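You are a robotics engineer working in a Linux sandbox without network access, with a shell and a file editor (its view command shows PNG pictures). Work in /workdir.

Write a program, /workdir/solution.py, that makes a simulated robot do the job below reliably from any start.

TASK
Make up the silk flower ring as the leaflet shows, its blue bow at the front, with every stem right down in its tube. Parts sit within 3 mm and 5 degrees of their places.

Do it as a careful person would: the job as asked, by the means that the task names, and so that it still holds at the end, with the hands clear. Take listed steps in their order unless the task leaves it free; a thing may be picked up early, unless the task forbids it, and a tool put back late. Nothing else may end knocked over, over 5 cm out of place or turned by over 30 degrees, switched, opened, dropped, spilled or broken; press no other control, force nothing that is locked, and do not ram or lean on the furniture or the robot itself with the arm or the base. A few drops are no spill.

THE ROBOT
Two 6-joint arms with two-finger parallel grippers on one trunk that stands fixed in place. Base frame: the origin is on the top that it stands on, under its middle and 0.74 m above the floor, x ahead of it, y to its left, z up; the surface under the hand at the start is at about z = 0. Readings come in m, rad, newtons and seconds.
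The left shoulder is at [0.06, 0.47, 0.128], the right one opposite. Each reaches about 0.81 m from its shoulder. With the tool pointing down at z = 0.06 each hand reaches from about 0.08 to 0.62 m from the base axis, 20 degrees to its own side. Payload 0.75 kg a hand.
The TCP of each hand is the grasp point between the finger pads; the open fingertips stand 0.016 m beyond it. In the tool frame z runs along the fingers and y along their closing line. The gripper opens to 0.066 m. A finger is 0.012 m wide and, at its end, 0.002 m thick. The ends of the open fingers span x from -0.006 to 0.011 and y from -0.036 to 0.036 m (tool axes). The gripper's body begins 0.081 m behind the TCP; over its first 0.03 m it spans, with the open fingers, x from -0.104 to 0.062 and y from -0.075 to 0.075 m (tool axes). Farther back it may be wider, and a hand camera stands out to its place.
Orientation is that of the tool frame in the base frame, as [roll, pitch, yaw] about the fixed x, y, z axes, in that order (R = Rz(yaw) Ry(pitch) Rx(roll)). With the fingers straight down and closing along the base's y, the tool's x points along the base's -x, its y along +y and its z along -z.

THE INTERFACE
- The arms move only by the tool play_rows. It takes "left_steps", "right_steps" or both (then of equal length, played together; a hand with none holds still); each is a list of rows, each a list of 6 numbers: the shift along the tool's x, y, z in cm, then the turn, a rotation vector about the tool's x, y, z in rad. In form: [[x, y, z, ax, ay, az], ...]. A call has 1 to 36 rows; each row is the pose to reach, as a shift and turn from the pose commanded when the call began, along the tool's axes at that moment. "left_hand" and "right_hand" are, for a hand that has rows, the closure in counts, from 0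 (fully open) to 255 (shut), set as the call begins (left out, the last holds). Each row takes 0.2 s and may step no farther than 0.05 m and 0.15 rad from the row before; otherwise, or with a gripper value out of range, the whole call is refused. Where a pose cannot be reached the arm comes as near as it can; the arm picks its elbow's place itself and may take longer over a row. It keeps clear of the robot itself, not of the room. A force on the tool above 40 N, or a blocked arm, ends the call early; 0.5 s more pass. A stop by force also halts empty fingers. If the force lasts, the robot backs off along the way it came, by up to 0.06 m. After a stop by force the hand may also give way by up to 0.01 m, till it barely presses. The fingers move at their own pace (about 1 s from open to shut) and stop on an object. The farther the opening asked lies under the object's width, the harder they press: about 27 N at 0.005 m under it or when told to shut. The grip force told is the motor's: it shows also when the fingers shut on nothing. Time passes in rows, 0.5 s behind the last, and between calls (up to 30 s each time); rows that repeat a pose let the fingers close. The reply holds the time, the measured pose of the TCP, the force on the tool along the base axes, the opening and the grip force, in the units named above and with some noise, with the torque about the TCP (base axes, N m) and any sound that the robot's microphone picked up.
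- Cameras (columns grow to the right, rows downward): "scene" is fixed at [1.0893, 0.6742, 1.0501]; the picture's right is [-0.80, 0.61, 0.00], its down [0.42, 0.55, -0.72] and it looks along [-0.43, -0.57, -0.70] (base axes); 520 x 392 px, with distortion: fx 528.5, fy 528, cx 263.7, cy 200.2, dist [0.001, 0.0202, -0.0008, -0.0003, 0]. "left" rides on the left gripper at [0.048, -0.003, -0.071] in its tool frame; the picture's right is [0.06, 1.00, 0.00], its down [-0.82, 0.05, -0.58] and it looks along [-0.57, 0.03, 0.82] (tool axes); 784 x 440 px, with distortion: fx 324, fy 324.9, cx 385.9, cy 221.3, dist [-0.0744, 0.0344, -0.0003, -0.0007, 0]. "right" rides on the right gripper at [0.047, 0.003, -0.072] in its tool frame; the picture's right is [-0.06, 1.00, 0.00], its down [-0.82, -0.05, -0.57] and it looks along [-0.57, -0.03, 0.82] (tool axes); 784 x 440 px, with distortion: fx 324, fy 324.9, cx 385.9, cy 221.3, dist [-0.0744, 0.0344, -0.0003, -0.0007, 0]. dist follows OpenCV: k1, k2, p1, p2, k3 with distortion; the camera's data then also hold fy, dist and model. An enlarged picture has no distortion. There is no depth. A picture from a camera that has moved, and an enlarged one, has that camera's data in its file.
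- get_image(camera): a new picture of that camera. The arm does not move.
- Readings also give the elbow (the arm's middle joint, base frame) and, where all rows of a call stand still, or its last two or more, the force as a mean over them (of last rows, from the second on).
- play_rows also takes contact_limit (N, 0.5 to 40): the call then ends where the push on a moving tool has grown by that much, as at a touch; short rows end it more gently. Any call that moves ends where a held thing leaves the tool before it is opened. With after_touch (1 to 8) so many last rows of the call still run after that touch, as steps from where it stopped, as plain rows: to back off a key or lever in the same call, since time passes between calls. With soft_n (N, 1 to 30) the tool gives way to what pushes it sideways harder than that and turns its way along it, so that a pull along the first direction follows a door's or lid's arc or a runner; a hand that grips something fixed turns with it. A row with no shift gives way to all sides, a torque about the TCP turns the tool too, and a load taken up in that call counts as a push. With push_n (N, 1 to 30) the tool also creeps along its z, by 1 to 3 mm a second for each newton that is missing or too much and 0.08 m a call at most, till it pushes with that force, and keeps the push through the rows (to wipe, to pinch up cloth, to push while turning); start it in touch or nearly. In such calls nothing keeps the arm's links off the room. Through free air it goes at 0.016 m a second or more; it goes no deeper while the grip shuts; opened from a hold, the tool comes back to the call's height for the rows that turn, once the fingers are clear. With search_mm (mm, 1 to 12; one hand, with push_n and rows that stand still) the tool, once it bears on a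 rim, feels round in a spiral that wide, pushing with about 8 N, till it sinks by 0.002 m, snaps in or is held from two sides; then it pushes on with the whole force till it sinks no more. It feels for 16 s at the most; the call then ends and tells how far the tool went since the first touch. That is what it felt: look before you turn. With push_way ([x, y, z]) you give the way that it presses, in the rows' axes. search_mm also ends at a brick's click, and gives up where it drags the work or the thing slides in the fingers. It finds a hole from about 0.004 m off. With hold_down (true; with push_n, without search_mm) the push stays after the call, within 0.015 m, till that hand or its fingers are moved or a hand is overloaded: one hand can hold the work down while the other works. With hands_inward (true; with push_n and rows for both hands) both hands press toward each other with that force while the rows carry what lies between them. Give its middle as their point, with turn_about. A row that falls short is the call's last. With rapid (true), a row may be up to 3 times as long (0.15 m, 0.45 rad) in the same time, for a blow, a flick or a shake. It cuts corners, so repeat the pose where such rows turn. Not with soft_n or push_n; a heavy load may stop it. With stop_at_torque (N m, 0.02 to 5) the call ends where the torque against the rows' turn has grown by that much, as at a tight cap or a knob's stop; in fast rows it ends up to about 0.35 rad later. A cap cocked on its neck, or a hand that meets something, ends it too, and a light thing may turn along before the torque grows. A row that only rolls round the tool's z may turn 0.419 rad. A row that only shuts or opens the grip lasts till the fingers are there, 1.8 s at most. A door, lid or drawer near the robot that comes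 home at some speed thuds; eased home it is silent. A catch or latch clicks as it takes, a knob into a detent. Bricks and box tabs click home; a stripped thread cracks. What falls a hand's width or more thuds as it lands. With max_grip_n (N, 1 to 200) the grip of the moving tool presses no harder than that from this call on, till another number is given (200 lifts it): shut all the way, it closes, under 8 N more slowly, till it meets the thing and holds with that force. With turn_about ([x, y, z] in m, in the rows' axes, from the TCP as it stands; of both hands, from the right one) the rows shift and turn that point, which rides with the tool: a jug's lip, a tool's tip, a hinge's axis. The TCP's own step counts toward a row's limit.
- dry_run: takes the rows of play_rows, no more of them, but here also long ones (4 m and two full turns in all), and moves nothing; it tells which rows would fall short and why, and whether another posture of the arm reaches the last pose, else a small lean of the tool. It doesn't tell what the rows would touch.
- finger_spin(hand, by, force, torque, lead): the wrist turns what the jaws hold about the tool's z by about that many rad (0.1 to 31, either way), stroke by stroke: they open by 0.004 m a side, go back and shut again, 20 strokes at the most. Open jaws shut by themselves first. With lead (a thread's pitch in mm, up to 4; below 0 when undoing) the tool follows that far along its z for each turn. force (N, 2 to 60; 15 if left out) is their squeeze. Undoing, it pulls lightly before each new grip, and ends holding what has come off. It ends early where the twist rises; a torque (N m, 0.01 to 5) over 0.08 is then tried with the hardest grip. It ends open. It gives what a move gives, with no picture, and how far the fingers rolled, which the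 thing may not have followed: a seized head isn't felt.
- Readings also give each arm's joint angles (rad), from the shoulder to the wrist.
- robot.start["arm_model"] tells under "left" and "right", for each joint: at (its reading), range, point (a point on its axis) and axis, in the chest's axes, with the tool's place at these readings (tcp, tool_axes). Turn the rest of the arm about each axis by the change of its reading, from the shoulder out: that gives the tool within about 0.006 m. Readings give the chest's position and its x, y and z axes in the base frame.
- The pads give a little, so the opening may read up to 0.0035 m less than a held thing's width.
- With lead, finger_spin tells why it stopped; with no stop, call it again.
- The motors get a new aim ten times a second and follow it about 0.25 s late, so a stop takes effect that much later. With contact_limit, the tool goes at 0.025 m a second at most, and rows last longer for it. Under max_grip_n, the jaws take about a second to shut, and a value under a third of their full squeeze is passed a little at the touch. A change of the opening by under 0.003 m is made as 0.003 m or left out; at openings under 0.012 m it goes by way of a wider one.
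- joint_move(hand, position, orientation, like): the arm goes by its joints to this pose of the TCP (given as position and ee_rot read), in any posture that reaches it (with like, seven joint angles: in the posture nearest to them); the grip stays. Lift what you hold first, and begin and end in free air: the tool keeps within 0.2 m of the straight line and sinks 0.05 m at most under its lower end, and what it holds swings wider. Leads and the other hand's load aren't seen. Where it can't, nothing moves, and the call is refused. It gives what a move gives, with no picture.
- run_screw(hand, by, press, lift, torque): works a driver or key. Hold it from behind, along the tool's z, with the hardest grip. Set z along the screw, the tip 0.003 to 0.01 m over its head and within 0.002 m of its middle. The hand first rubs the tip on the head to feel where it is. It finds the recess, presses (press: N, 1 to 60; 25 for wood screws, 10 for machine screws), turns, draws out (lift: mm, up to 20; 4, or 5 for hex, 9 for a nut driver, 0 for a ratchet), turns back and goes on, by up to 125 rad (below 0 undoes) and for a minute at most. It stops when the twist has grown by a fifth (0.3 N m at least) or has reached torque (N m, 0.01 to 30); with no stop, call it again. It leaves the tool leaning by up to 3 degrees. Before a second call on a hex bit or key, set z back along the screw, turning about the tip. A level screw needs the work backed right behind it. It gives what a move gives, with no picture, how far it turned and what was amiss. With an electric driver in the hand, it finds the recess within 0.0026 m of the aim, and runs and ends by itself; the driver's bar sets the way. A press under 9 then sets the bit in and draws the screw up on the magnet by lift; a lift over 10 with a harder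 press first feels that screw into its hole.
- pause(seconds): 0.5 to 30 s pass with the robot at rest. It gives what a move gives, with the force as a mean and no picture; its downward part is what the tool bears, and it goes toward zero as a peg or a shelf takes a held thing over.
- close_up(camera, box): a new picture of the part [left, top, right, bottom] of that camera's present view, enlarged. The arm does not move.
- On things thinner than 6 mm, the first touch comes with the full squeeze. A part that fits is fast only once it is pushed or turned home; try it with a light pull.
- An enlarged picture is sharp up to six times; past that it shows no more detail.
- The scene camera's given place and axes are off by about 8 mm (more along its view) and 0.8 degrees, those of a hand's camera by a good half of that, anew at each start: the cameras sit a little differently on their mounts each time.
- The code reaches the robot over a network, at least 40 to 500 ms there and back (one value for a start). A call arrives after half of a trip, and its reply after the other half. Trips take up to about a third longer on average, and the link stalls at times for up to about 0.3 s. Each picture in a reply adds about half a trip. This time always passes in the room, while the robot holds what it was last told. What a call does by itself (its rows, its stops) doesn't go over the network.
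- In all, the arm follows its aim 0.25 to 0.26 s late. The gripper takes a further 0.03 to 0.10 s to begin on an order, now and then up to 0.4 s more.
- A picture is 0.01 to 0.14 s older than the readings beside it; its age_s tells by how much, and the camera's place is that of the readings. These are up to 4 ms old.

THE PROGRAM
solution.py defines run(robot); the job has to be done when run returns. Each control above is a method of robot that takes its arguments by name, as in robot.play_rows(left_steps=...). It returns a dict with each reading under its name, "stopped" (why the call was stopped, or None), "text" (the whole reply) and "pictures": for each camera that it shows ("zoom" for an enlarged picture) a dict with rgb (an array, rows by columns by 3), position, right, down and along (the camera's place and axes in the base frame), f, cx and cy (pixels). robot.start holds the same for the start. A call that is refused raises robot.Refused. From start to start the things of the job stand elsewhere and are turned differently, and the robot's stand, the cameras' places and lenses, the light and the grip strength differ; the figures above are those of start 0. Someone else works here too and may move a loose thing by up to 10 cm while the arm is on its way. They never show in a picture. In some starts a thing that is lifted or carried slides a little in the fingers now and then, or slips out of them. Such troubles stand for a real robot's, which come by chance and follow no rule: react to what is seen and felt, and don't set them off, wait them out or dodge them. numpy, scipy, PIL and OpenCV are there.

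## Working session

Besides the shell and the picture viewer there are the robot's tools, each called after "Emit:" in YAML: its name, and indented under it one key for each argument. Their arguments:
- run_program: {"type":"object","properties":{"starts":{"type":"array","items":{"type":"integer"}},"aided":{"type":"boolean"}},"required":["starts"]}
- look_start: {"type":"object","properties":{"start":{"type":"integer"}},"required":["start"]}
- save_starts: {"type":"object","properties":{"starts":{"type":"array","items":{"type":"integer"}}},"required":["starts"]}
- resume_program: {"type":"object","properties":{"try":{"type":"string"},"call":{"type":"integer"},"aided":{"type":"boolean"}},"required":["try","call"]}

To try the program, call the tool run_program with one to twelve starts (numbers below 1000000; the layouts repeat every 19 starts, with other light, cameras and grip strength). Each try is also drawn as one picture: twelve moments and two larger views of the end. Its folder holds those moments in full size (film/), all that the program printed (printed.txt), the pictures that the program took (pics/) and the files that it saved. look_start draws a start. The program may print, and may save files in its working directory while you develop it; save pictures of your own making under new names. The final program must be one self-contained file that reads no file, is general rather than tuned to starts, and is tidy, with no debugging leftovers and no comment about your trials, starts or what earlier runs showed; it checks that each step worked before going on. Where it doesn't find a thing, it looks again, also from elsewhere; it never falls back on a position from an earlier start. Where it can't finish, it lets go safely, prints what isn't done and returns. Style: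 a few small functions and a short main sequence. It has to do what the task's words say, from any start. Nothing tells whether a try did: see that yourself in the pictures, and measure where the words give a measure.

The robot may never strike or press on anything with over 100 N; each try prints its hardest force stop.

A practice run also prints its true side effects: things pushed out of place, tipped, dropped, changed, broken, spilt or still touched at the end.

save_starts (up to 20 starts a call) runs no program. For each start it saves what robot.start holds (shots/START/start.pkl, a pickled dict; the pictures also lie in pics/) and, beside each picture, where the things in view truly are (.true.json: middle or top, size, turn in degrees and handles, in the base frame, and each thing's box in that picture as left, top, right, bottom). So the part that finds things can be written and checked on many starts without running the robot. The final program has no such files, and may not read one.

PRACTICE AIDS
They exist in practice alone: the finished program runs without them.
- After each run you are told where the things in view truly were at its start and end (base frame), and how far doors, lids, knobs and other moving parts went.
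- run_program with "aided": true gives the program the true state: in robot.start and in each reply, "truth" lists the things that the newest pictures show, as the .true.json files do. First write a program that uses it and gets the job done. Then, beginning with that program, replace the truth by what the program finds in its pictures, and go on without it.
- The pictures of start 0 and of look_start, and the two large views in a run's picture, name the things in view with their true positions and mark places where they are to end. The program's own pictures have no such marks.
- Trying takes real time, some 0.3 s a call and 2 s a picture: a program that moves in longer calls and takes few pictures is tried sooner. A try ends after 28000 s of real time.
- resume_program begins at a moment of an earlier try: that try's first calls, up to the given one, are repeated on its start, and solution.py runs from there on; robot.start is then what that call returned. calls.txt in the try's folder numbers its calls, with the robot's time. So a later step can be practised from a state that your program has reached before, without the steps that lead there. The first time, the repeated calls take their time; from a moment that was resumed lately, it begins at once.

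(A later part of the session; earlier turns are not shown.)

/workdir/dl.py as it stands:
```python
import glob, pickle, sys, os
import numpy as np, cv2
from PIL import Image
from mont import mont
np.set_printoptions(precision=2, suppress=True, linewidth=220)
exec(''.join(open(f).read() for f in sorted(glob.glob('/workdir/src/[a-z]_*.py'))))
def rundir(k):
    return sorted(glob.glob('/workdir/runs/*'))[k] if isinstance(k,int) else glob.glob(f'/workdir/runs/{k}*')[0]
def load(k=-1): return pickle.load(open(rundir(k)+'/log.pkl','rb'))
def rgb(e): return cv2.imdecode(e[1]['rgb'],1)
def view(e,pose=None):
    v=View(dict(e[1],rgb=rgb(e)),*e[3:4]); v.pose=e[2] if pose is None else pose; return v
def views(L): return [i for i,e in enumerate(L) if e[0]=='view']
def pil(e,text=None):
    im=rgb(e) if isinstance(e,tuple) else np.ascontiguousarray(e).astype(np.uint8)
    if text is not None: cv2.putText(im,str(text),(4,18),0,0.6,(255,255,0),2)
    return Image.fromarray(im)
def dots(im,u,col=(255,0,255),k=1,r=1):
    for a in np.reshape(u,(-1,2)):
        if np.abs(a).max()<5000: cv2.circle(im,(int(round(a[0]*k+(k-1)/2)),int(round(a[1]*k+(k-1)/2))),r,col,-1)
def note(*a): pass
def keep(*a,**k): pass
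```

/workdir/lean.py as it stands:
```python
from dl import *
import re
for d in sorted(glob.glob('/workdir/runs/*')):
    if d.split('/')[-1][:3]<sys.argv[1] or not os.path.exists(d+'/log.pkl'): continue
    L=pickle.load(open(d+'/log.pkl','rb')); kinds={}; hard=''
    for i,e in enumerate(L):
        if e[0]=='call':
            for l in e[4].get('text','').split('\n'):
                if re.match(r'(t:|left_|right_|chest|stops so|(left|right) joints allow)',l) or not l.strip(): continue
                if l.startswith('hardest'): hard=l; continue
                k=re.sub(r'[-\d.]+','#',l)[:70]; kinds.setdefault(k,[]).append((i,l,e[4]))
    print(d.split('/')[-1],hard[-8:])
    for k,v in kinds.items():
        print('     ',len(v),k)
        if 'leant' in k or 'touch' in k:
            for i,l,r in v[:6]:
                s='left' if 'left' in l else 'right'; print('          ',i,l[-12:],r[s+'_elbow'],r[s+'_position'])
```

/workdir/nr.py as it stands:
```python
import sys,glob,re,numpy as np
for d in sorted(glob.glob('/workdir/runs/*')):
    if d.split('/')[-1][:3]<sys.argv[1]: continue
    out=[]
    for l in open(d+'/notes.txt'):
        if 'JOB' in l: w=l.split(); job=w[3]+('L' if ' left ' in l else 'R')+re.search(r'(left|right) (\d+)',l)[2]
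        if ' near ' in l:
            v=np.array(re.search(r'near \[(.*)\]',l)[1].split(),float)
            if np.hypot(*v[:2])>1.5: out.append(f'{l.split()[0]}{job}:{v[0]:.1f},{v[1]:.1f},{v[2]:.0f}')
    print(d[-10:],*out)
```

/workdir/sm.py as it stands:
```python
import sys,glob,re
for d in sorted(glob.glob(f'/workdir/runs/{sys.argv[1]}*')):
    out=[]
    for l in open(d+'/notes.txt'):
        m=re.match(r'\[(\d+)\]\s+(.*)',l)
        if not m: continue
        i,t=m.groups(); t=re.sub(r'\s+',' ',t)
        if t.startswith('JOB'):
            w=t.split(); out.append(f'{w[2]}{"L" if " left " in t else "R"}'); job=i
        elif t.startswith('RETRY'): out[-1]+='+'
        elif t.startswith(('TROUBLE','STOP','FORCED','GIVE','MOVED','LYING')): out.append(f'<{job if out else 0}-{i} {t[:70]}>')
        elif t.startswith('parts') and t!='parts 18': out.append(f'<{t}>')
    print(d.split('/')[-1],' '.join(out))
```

Emit:
run_program:
  starts: [7013,10003,11001,11002,11003,11004,11005,11006]
  aided: true

```text
start 7013: the program ran to its end; ended at 889 s after 531 calls; force stops 0; side effects: none; picture: runs/017_start7013/film.png
truly, at the start (base frame, m): flower ring base middle [0.441, -0.057, 0.027], turned 90.0 degrees; silk daisy pick middle [0.464, -0.337, 0.05], turned 87.0 degrees; silk rose pick middle [0.56, 0.16, 0.054], turned 97.0 degrees; silk anemone pick middle [0.447, 0.3, 0.052], turned 97.0 degrees; silk rose pick middle [0.457, -0.414, 0.054], turned 87.0 degrees; silk daisy pick middle [0.378, -0.255, 0.05], turned 87.0 degrees; silk rose pick middle [0.457, 0.226, 0.054], turned 97.0 degrees; silk anemone pick middle [0.552, -0.338, 0.052], turned 87.0 degrees; silk rose pick middle [0.374, -0.333, 0.054], turned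 87.0 degrees; eucalyptus sprig middle [0.467, 0.145, 0.054], turned 97.0 degrees; berry sprig middle [0.551, -0.417, 0.055], turned 87.0 degrees; eucalyptus sprig middle [0.367, -0.409, 0.054], turned 87.0 degrees; berry sprig middle [0.54, 0.314, 0.055], turned 97.0 degrees; eucalyptus sprig middle [0.357, 0.289, 0.054], turned 97.0 degrees; berry sprig middle [0.468, -0.259, 0.055], turned 87.0 degrees; eucalyptus sprig middle [0.546, 0.235, 0.054], turned 97.0 degrees
truly, at the end (base frame, m): flower ring base middle [0.441, -0.057, 0.027], turned 90.0 degrees; silk daisy pick middle [0.365, -0.056, 0.061], turned 151.0 degrees; silk rose pick middle [0.491, -0.006, 0.065], turned 92.0 degrees; silk anemone pick middle [0.439, 0.017, 0.063], turned 118.0 degrees; silk rose pick middle [0.489, -0.109, 0.065], turned 118.0 degrees; silk daisy pick middle [0.512, -0.056, 0.061], turned 83.0 degrees; silk rose pick middle [0.386, -0.006, 0.065], turned 89.0 degrees; silk anemone pick middle [0.439, -0.13, 0.063], turned 79.0 degrees; silk rose pick middle [0.388, -0.107, 0.065], turned 95.0 degrees; eucalyptus sprig middle [0.484, 0.054, 0.064], turned 104.0 degrees; berry sprig middle [0.327, -0.103, 0.065], turned -174.0 degrees; eucalyptus sprig middle [0.549, -0.103, 0.064], turned 106.0 degrees; berry sprig middle [0.55, -0.01, 0.065], turned 59.0 degrees; eucalyptus sprig middle [0.327, -0.011, 0.064], turned 28.0 degrees; berry sprig middle [0.485, -0.169, 0.065], turned 76.0 degrees; eucalyptus sprig middle [0.392, -0.168, 0.064], turned -76.0 degrees
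The flower ring is made up.

start 10003: the program ran to its end; ended at 1000 s after 542 calls; force stops 0; side effects: none; picture: runs/017_start10003/film.png
truly, at the start (base frame, m): flower ring base middle [0.5, -0.05, 0.027], turned 82.0 degrees; silk daisy pick middle [0.47, -0.356, 0.05], turned 96.0 degrees; silk rose pick middle [0.554, 0.17, 0.054], turned 89.0 degrees; silk anemone pick middle [0.462, 0.325, 0.052], turned 89.0 degrees; silk rose pick middle [0.475, -0.432, 0.054], turned 96.0 degrees; silk daisy pick middle [0.372, -0.287, 0.05], turned 96.0 degrees; silk rose pick middle [0.462, 0.25, 0.054], turned 89.0 degrees; silk anemone pick middle [0.557, -0.342, 0.052], turned 96.0 degrees; silk rose pick middle [0.381, -0.365, 0.054], turned 96.0 degrees; eucalyptus sprig middle [0.46, 0.169, 0.054], turned 89.0 degrees; berry sprig middle [0.569, -0.421, 0.055], turned 96.0 degrees; eucalyptus sprig middle [0.386, -0.442, 0.054], turned 96.0 degrees; berry sprig middle [0.556, 0.326, 0.055], turned 89.0 degrees; eucalyptus sprig middle [0.372, 0.326, 0.054], turned 89.0 degrees; berry sprig middle [0.462, -0.278, 0.055], turned 96.0 degrees; eucalyptus sprig middle [0.551, 0.246, 0.054], turned 89.0 degrees
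truly, at the end (base frame, m): flower ring base middle [0.5, -0.05, 0.027], turned 82.0 degrees; silk daisy pick middle [0.569, -0.06, 0.061], turned 135.0 degrees; silk rose pick middle [0.556, -0.007, 0.065], turned 107.0 degrees; silk anemone pick middle [0.508, 0.022, 0.063], turned 110.0 degrees; silk rose pick middle [0.541, -0.107, 0.065], turned 128.0 degrees; silk daisy pick middle [0.425, -0.039, 0.061], turned 151.0 degrees; silk rose pick middle [0.454, 0.008, 0.065], turned 84.0 degrees; silk anemone pick middle [0.488, -0.122, 0.063], turned 70.0 degrees; silk rose pick middle [0.437, -0.093, 0.065], turned 139.0 degrees; eucalyptus sprig middle [0.558, 0.054, 0.064], turned 102.0 degrees; berry sprig middle [0.527, -0.167, 0.065], turned 117.0 degrees; eucalyptus sprig middle [0.6, -0.111, 0.064], turned 90.0 degrees; berry sprig middle [0.614, -0.021, 0.065], turned 132.0 degrees; eucalyptus sprig middle [0.394, 0.012, 0.064], turned 49.0 degrees; berry sprig middle [0.38, -0.08, 0.065], turned 136.0 degrees; eucalyptus sprig middle [0.436, -0.153, 0.064], turned -22.0 degrees
Looking again: the candle cup is not where it was seen
The flower ring is made up.

start 11001: the program ran to its end; ended at 1033 s after 528 calls; force stops 0; side effects: none; picture: runs/017_start11001/film.png
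truly, at the start (base frame, m): flower ring base middle [0.487, -0.066, 0.027], turned 92.0 degrees; silk daisy pick middle [0.482, -0.346, 0.05], turned 86.0 degrees; silk rose pick middle [0.565, 0.156, 0.054], turned 90.0 degrees; silk anemone pick middle [0.471, 0.311, 0.052], turned 90.0 degrees; silk rose pick middle [0.474, -0.423, 0.054], turned 86.0 degrees; silk daisy pick middle [0.397, -0.262, 0.05], turned 86.0 degrees; silk rose pick middle [0.472, 0.236, 0.054], turned 90.0 degrees; silk anemone pick middle [0.57, -0.348, 0.052], turned 86.0 degrees; silk rose pick middle [0.392, -0.34, 0.054], turned 86.0 degrees; eucalyptus sprig middle [0.471, 0.154, 0.054], turned 90.0 degrees; berry sprig middle [0.568, -0.427, 0.055], turned 86.0 degrees; eucalyptus sprig middle [0.384, -0.417, 0.054], turned 86.0 degrees; berry sprig middle [0.565, 0.312, 0.055], turned 90.0 degrees; eucalyptus sprig middle [0.381, 0.311, 0.054], turned 90.0 degrees; berry sprig middle [0.487, -0.269, 0.055], turned 86.0 degrees; eucalyptus sprig middle [0.561, 0.233, 0.054], turned 90.0 degrees
truly, at the end (base frame, m): flower ring base middle [0.487, -0.066, 0.027], turned 92.0 degrees; silk daisy pick middle [0.412, -0.068, 0.061], turned 163.0 degrees; silk rose pick middle [0.432, -0.017, 0.065], turned 83.0 degrees; silk anemone pick middle [0.483, 0.008, 0.063], turned 107.0 degrees; silk rose pick middle [0.538, -0.116, 0.065], turned 115.0 degrees; silk daisy pick middle [0.558, -0.063, 0.061], turned 79.0 degrees; silk rose pick middle [0.534, -0.013, 0.065], turned 103.0 degrees; silk anemone pick middle [0.488, -0.139, 0.063], turned 96.0 degrees; silk rose pick middle [0.436, -0.118, 0.065], turned 92.0 degrees; eucalyptus sprig middle [0.442, -0.178, 0.064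], turned -23.0 degrees; berry sprig middle [0.534, -0.176, 0.065], turned 101.0 degrees; eucalyptus sprig middle [0.597, -0.109, 0.064], turned 79.0 degrees; berry sprig middle [0.595, -0.017, 0.065], turned 131.0 degrees; eucalyptus sprig middle [0.372, -0.023, 0.064], turned 33.0 degrees; berry sprig middle [0.374, -0.116, 0.065], turned 125.0 degrees; eucalyptus sprig middle [0.527, 0.046, 0.064], turned 87.0 degrees
The flower ring is made up.

start 11002: the program ran to its end; ended at 1157 s after 589 calls; force stops 0; side effects: none; picture: runs/017_start11002/film.png
truly, at the start (base frame, m): flower ring base middle [0.467, -0.048, 0.027], turned 100.0 degrees; silk daisy pick middle [0.485, -0.356, 0.05], turned 87.0 degrees; silk rose pick middle [0.516, 0.162, 0.054], turned 81.0 degrees; silk anemone pick middle [0.448, 0.329, 0.052], turned 81.0 degrees; silk rose pick middle [0.478, -0.433, 0.054], turned 87.0 degrees; silk daisy pick middle [0.399, -0.273, 0.05], turned 87.0 degrees; silk rose pick middle [0.437, 0.255, 0.054], turned 81.0 degrees; silk anemone pick middle [0.573, -0.357, 0.052], turned 87.0 degrees; silk rose pick middle [0.395, -0.351, 0.054], turned 87.0 degrees; eucalyptus sprig middle [0.423, 0.175, 0.054], turned 81.0 degrees; berry sprig middle [0.572, -0.436, 0.055], turned 87.0 degrees; eucalyptus sprig middle [0.388, -0.428, 0.054], turned 87.0 degrees; berry sprig middle [0.541, 0.316, 0.055], turned 81.0 degrees; eucalyptus sprig middle [0.359, 0.344, 0.054], turned 81.0 degrees; berry sprig middle [0.489, -0.278, 0.055], turned 87.0 degrees; eucalyptus sprig middle [0.524, 0.238, 0.054], turned 81.0 degrees
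truly, at the end (base frame, m): flower ring base middle [0.467, -0.049, 0.027], turned 100.0 degrees; silk daisy pick middle [0.392, -0.063, 0.061], turned 167.0 degrees; silk rose pick middle [0.508, 0.011, 0.065], turned 99.0 degrees; silk anemone pick middle [0.452, 0.023, 0.063], turned 113.0 degrees; silk rose pick middle [0.525, -0.09, 0.065], turned 119.0 degrees; silk daisy pick middle [0.536, -0.038, 0.061], turned 84.0 degrees; silk rose pick middle [0.404, -0.007, 0.065], turned 85.0 degrees; silk anemone pick middle [0.477, -0.121, 0.063], turned 99.0 degrees; silk rose pick middle [0.424, -0.109, 0.065], turned 95.0 degrees; eucalyptus sprig middle [0.438, -0.166, 0.064], turned -19.0 degrees; berry sprig middle [0.362, -0.114, 0.065], turned 115.0 degrees; eucalyptus sprig middle [0.582, -0.075, 0.064], turned 84.0 degrees; berry sprig middle [0.567, 0.016, 0.065], turned 111.0 degrees; eucalyptus sprig middle [0.347, -0.023, 0.064], turned 30.0 degrees; berry sprig middle [0.529, -0.151, 0.065], turned 86.0 degrees; eucalyptus sprig middle [0.491, 0.068, 0.064], turned 80.0 degrees
Looking again: stopped in row 5 (right hand): the held thing left the tool; the commanded pose is now the measured one
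The flower ring is made up.

start 11003: the program ran to its end; ended at 957 s after 521 calls; force stops 0; side effects: none; picture: runs/017_start11003/film.png
truly, at the start (base frame, m): flower ring base middle [0.441, -0.057, 0.027], turned 90.0 degrees; silk daisy pick middle [0.464, -0.337, 0.05], turned 87.0 degrees; silk rose pick middle [0.56, 0.16, 0.054], turned 97.0 degrees; silk anemone pick middle [0.447, 0.3, 0.052], turned 97.0 degrees; silk rose pick middle [0.457, -0.414, 0.054], turned 87.0 degrees; silk daisy pick middle [0.378, -0.254, 0.05], turned 87.0 degrees; silk rose pick middle [0.457, 0.226, 0.054], turned 97.0 degrees; silk anemone pick middle [0.553, -0.337, 0.052], turned 87.0 degrees; silk rose pick middle [0.374, -0.333, 0.054], turned 87.0 degrees; eucalyptus sprig middle [0.467, 0.146, 0.054], turned 97.0 degrees; berry sprig middle [0.552, -0.417, 0.055], turned 87.0 degrees; eucalyptus sprig middle [0.368, -0.409, 0.054], turned 87.0 degrees; berry sprig middle [0.54, 0.315, 0.055], turned 97.0 degrees; eucalyptus sprig middle [0.357, 0.289, 0.054], turned 97.0 degrees; berry sprig middle [0.468, -0.259, 0.055], turned 87.0 degrees; eucalyptus sprig middle [0.546, 0.235, 0.054], turned 97.0 degrees
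truly, at the end (base frame, m): flower ring base middle [0.441, -0.057, 0.027], turned 90.0 degrees; silk daisy pick middle [0.365, -0.058, 0.061], turned 156.0 degrees; silk rose pick middle [0.49, -0.006, 0.065], turned 97.0 degrees; silk anemone pick middle [0.44, 0.016, 0.063], turned 116.0 degrees; silk rose pick middle [0.491, -0.109, 0.065], turned 120.0 degrees; silk daisy pick middle [0.511, -0.055, 0.061], turned 81.0 degrees; silk rose pick middle [0.387, -0.006, 0.065], turned 74.0 degrees; silk anemone pick middle [0.439, -0.13, 0.063], turned 85.0 degrees; silk rose pick middle [0.387, -0.107, 0.065], turned 113.0 degrees; eucalyptus sprig middle [0.484, 0.055, 0.064], turned 104.0 degrees; berry sprig middle [0.327, -0.103, 0.065], turned -173.0 degrees; eucalyptus sprig middle [0.549, -0.102, 0.064], turned 113.0 degrees; berry sprig middle [0.55, -0.01, 0.065], turned 129.0 degrees; eucalyptus sprig middle [0.327, -0.011, 0.064], turned 28.0 degrees; berry sprig middle [0.485, -0.168, 0.065], turned 84.0 degrees; eucalyptus sprig middle [0.392, -0.168, 0.064], turned -66.0 degrees
The flower ring is made up.

start 11004: the program ran to its end; ended at 1097 s after 529 calls; force stops 0; side effects: none; picture: runs/017_start11004/film.png
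truly, at the start (base frame, m): flower ring base middle [0.454, -0.055, 0.027], turned 88.0 degrees; silk daisy pick middle [0.47, -0.329, 0.05], turned 90.0 degrees; silk rose pick middle [0.556, 0.183, 0.054], turned 96.0 degrees; silk anemone pick middle [0.446, 0.326, 0.052], turned 96.0 degrees; silk rose pick middle [0.467, -0.406, 0.054], turned 90.0 degrees; silk daisy pick middle [0.379, -0.251, 0.05], turned 90.0 degrees; silk rose pick middle [0.455, 0.251, 0.054], turned 96.0 degrees; silk anemone pick middle [0.558, -0.324, 0.052], turned 90.0 degrees; silk rose pick middle [0.38, -0.329, 0.054], turned 90.0 degrees; eucalyptus sprig middle [0.463, 0.17, 0.054], turned 96.0 degrees; berry sprig middle [0.561, -0.404, 0.055], turned 90.0 degrees; eucalyptus sprig middle [0.377, -0.406, 0.054], turned 90.0 degrees; berry sprig middle [0.539, 0.338, 0.055], turned 96.0 degrees; eucalyptus sprig middle [0.356, 0.316, 0.054], turned 96.0 degrees; berry sprig middle [0.47, -0.251, 0.055], turned 90.0 degrees; eucalyptus sprig middle [0.544, 0.258, 0.054], turned 96.0 degrees
truly, at the end (base frame, m): flower ring base middle [0.454, -0.055, 0.027], turned 88.0 degrees; silk daisy pick middle [0.379, -0.051, 0.061], turned 154.0 degrees; silk rose pick middle [0.505, -0.005, 0.065], turned 94.0 degrees; silk anemone pick middle [0.454, 0.018, 0.063], turned 113.0 degrees; silk rose pick middle [0.503, -0.107, 0.065], turned 120.0 degrees; silk daisy pick middle [0.524, -0.056, 0.061], turned 98.0 degrees; silk rose pick middle [0.401, -0.001, 0.065], turned 85.0 degrees; silk anemone pick middle [0.45, -0.129, 0.063], turned 86.0 degrees; silk rose pick middle [0.4, -0.105, 0.065], turned 128.0 degrees; eucalyptus sprig middle [0.402, -0.164, 0.064], turned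 22.0 degrees; berry sprig middle [0.339, -0.098, 0.065], turned 154.0 degrees; eucalyptus sprig middle [0.561, -0.104, 0.064], turned 85.0 degrees; berry sprig middle [0.565, -0.013, 0.065], turned 139.0 degrees; eucalyptus sprig middle [0.342, -0.005, 0.064], turned 50.0 degrees; berry sprig middle [0.494, -0.168, 0.065], turned 82.0 degrees; eucalyptus sprig middle [0.501, 0.055, 0.064], turned 92.0 degrees
The flower ring is made up.

start 11005: the program ran to its end; ended at 1003 s after 535 calls; force stops 0; side effects: none; picture: runs/017_start11005/film.png
truly, at the start (base frame, m): flower ring base middle [0.494, -0.038, 0.027], turned 89.0 degrees; silk daisy pick middle [0.473, -0.36, 0.05], turned 90.0 degrees; silk rose pick middle [0.571, 0.152, 0.054], turned 90.0 degrees; silk anemone pick middle [0.477, 0.306, 0.052], turned 90.0 degrees; silk rose pick middle [0.47, -0.437, 0.054], turned 90.0 degrees; silk daisy pick middle [0.383, -0.282, 0.05], turned 90.0 degrees; silk rose pick middle [0.478, 0.232, 0.054], turned 90.0 degrees; silk anemone pick middle [0.562, -0.357, 0.052], turned 90.0 degrees; silk rose pick middle [0.383, -0.36, 0.054], turned 90.0 degrees; eucalyptus sprig middle [0.477, 0.15, 0.054], turned 90.0 degrees; berry sprig middle [0.564, -0.436, 0.055], turned 90.0 degrees; eucalyptus sprig middle [0.38, -0.437, 0.054], turned 90.0 degrees; berry sprig middle [0.571, 0.308, 0.055], turned 90.0 degrees; eucalyptus sprig middle [0.386, 0.307, 0.054], turned 90.0 degrees; berry sprig middle [0.473, -0.282, 0.055], turned 90.0 degrees; eucalyptus sprig middle [0.566, 0.229, 0.054], turned 90.0 degrees
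truly, at the end (base frame, m): flower ring base middle [0.494, -0.038, 0.027], turned 89.0 degrees; silk daisy pick middle [0.419, -0.036, 0.061], turned 154.0 degrees; silk rose pick middle [0.546, 0.012, 0.065], turned 109.0 degrees; silk anemone pick middle [0.492, 0.036, 0.063], turned 111.0 degrees; silk rose pick middle [0.543, -0.089, 0.065], turned 122.0 degrees; silk daisy pick middle [0.564, -0.039, 0.061], turned 70.0 degrees; silk rose pick middle [0.442, 0.015, 0.065], turned 86.0 degrees; silk anemone pick middle [0.491, -0.111, 0.063], turned 87.0 degrees; silk rose pick middle [0.44, -0.087, 0.065], turned 130.0 degrees; eucalyptus sprig middle [0.382, 0.011, 0.064], turned 86.0 degrees; berry sprig middle [0.536, -0.15, 0.065], turned 103.0 degrees; eucalyptus sprig middle [0.602, -0.086, 0.064], turned 65.0 degrees; berry sprig middle [0.604, 0.006, 0.065], turned 136.0 degrees; eucalyptus sprig middle [0.443, -0.148, 0.064], turned -1.0 degrees; berry sprig middle [0.379, -0.082, 0.065], turned 122.0 degrees; eucalyptus sprig middle [0.54, 0.072, 0.064], turned 93.0 degrees
The flower ring is made up.

start 11006: the program ran to its end; ended at 996 s after 523 calls; force stops 0; side effects: none; picture: runs/017_start11006/film.png
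truly, at the start (base frame, m): flower ring base middle [0.499, -0.024, 0.027], turned 90.0 degrees; silk daisy pick middle [0.459, -0.349, 0.05], turned 88.0 degrees; silk rose pick middle [0.557, 0.176, 0.054], turned 91.0 degrees; silk anemone pick middle [0.46, 0.328, 0.052], turned 91.0 degrees; silk rose pick middle [0.453, -0.426, 0.054], turned 88.0 degrees; silk daisy pick middle [0.371, -0.268, 0.05], turned 88.0 degrees; silk rose pick middle [0.463, 0.253, 0.054], turned 91.0 degrees; silk anemone pick middle [0.547, -0.348, 0.052], turned 88.0 degrees; silk rose pick middle [0.369, -0.347, 0.054], turned 88.0 degrees; eucalyptus sprig middle [0.463, 0.172, 0.054], turned 91.0 degrees; berry sprig middle [0.548, -0.427, 0.055], turned 88.0 degrees; eucalyptus sprig middle [0.363, -0.423, 0.054], turned 88.0 degrees; berry sprig middle [0.554, 0.332, 0.055], turned 91.0 degrees; eucalyptus sprig middle [0.37, 0.327, 0.054], turned 91.0 degrees; berry sprig middle [0.461, -0.272, 0.055], turned 88.0 degrees; eucalyptus sprig middle [0.552, 0.252, 0.054], turned 91.0 degrees
truly, at the end (base frame, m): flower ring base middle [0.499, -0.024, 0.027], turned 90.0 degrees; silk daisy pick middle [0.424, -0.024, 0.061], turned 151.0 degrees; silk rose pick middle [0.55, 0.026, 0.065], turned 110.0 degrees; silk anemone pick middle [0.498, 0.049, 0.063], turned 110.0 degrees; silk rose pick middle [0.549, -0.075, 0.065], turned 118.0 degrees; silk daisy pick middle [0.569, -0.025, 0.061], turned 141.0 degrees; silk rose pick middle [0.446, 0.028, 0.065], turned 85.0 degrees; silk anemone pick middle [0.497, -0.098, 0.063], turned 84.0 degrees; silk rose pick middle [0.444, -0.077, 0.065], turned 110.0 degrees; eucalyptus sprig middle [0.543, 0.087, 0.064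], turned 104.0 degrees; berry sprig middle [0.385, -0.07, 0.065], turned 142.0 degrees; eucalyptus sprig middle [0.608, -0.071, 0.064], turned 57.0 degrees; berry sprig middle [0.609, 0.021, 0.065], turned 139.0 degrees; eucalyptus sprig middle [0.386, 0.022, 0.064], turned 46.0 degrees; berry sprig middle [0.543, -0.136, 0.065], turned 78.0 degrees; eucalyptus sprig middle [0.45, -0.135, 0.064], turned 31.0 degrees
The flower ring is made up.
```

```bash
cd /workdir; ls; cat mk.sh; wc -l src/*.py; python3 sm.py 017 | cut -c1-220 | head -120
```

```text
D.pkl
an1.py
an2.pkl
an2.py
an3.py
ca1.py
col1.py
dl.py
drop.py
exp
fin1.py
g.pkl
g5.py
g6.py
geo0.py
geo1.py
geo2.py
geo3.py
geo4.py
gv.py
kin0.py
leaf.pkl
leaf19.pkl
lean.py
lk.py
mk.sh
mont.py
nr.py
o1.txt
o2.txt
pics
pl1.py
pl2.py
rp.py
runs
shots
sm.py
solution.py
src
src_v1
src_v2
src_v3
start0
sub.py
sv1.py
t1.py
t10.py
t11.py
t12.py
t13.py
t14.py
t15.py
t16.py
t17.py
t18.py
t19.py
t2.py
t20.py
t21.py
t22.py
t23.py
t24.py
t25.py
t26.py
t27.py
t28.py
t29.py
t3.py
t30.py
t31.py
t32.py
t33.py
t34.py
t4.py
t5.py
t6.py
t7.py
t8.py
t9.py
tl.py
v
wb1.py
cat src/[a-z]_*.py src/dev.py $1 > solution.py
  106 src/a_geom.py
  174 src/b_view.py
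  179 src/c_arm.py
  129 src/d_ring.py
   43 src/dev.py
  173 src/e_parts.py
   95 src/f_plan.py
  190 src/g_cell.py
  192 src/h_job.py
 1281 total
017_start10003 16R <96-103 TROUBLE the candle cup is not where it was seen> 16R 0R 7R 5R 6R 1L 3L 2L 4R 8L 15R 14R 9L 10L 11L 13R 11L 12R 17L
017_start11001 16R 0R 7R 5R 6R 1L 3L 2L 4R 8L 15R 14R 9L 10L 11L 13R 11L 12R 17L
017_start11002 16R <96-104 STOP play_rows stopped in row 5 (right hand): the held thing left the > <96-108 TROUBLE stopped in row 5 (right hand): the held thing left the tool; t> 16R 0R 7R 5R 6R 1L 3L 2L 4R 8L 15R+ 14R 9
017_start11003 16R 0R 7R 5R 6R 1L 3L 2L 4R 8L 15R 14R 9L 10L 11L 13R 11L 12R 17L
017_start11004 16R 0R 7R 5R 6R 1L 3L 2L 4R 8L 15R 14R 9L 10L 11L 13R 11L 12R 17L
017_start11005 16R 0R 7R 5R 6R 1L 3L 2L 4R 8L 15R 14R 9L 10L 11L 13R 11L 12R 17L
017_start11006 16R 0R 7R 5R 6R 1L 3L 2L 4R 8L 15R 14R 9L 10L 11L 13R 11L 12R 17L
017_start7013 16R 0R 7R 5R 6R 1L 3L 2L 4R 8L 15R 14R 9L 10L 11L 13R 11L 12R 17L
```

```bash
cd /workdir; python3 lean.py 017 | cut -c1-220 | head -40; python3 lk.py 017 | cut -c1-200 | head -40; python3 nr.py 017 | cut -c1-200 | head -40
```

```text
017_start10003 
      136 taken
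      105 # times; it has an f, cx and cy of its own
017_start11001 
      125 taken
      102 # times; it has an f, cx and cy of its own
017_start11002 
      139 taken
      109 # times; it has an f, cx and cy of its own
      1 stopped in row # (right hand): the held thing left the tool; the comma
017_start11003 
      125 taken
      105 # times; it has an f, cx and cy of its own
017_start11004 
      125 taken
      103 # times; it has an f, cx and cy of its own
017_start11005 
      125 taken
      103 # times; it has an f, cx and cy of its own
017_start11006 
      125 taken
      102 # times; it has an f, cx and cy of its own
017_start7013 
      125 taken
      102 # times; it has an f, cx and cy of its own
start10003  | hand
start11001  | hand 12R:22
start11002  | hand
start11003  | hand 11L:20 13R:13 12R:19
start11004  | hand 11L:21 13R:24
start11005  | hand 4R/l:20 8L:20 11L:24 13R/l:12 12R/l:20
start11006  | hand
_start7013  | hand 11L:18 13R:13 12R:23
start10003
start11001 [366]1L35:-2.2,-0.5,1 [559]8L60:-1.0,1.1,5
start11002 [192]16R10:2.1,-1.0,5 [337]5R15:-0.1,1.6,5 [529]2L25:-0.5,1.6,-0 [627]8L45:-1.1,2.4,2 [709]15R45:-1.4,1.1,9
start11003
start11004 [512]4R15:-1.6,-0.1,4 [561]8L55:-0.4,2.4,-1
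start11005 [657]14R20:-1.3,-0.9,2
start11006 [697]9L20:-0.8,1.3,2
_start7013 [705]9L20:-1.2,1.5,3 [894]11L25:-1.6,-1.5,4 [944]12R20:-0.1,2.0,4 [993]17L30:-1.8,0.4,2
```

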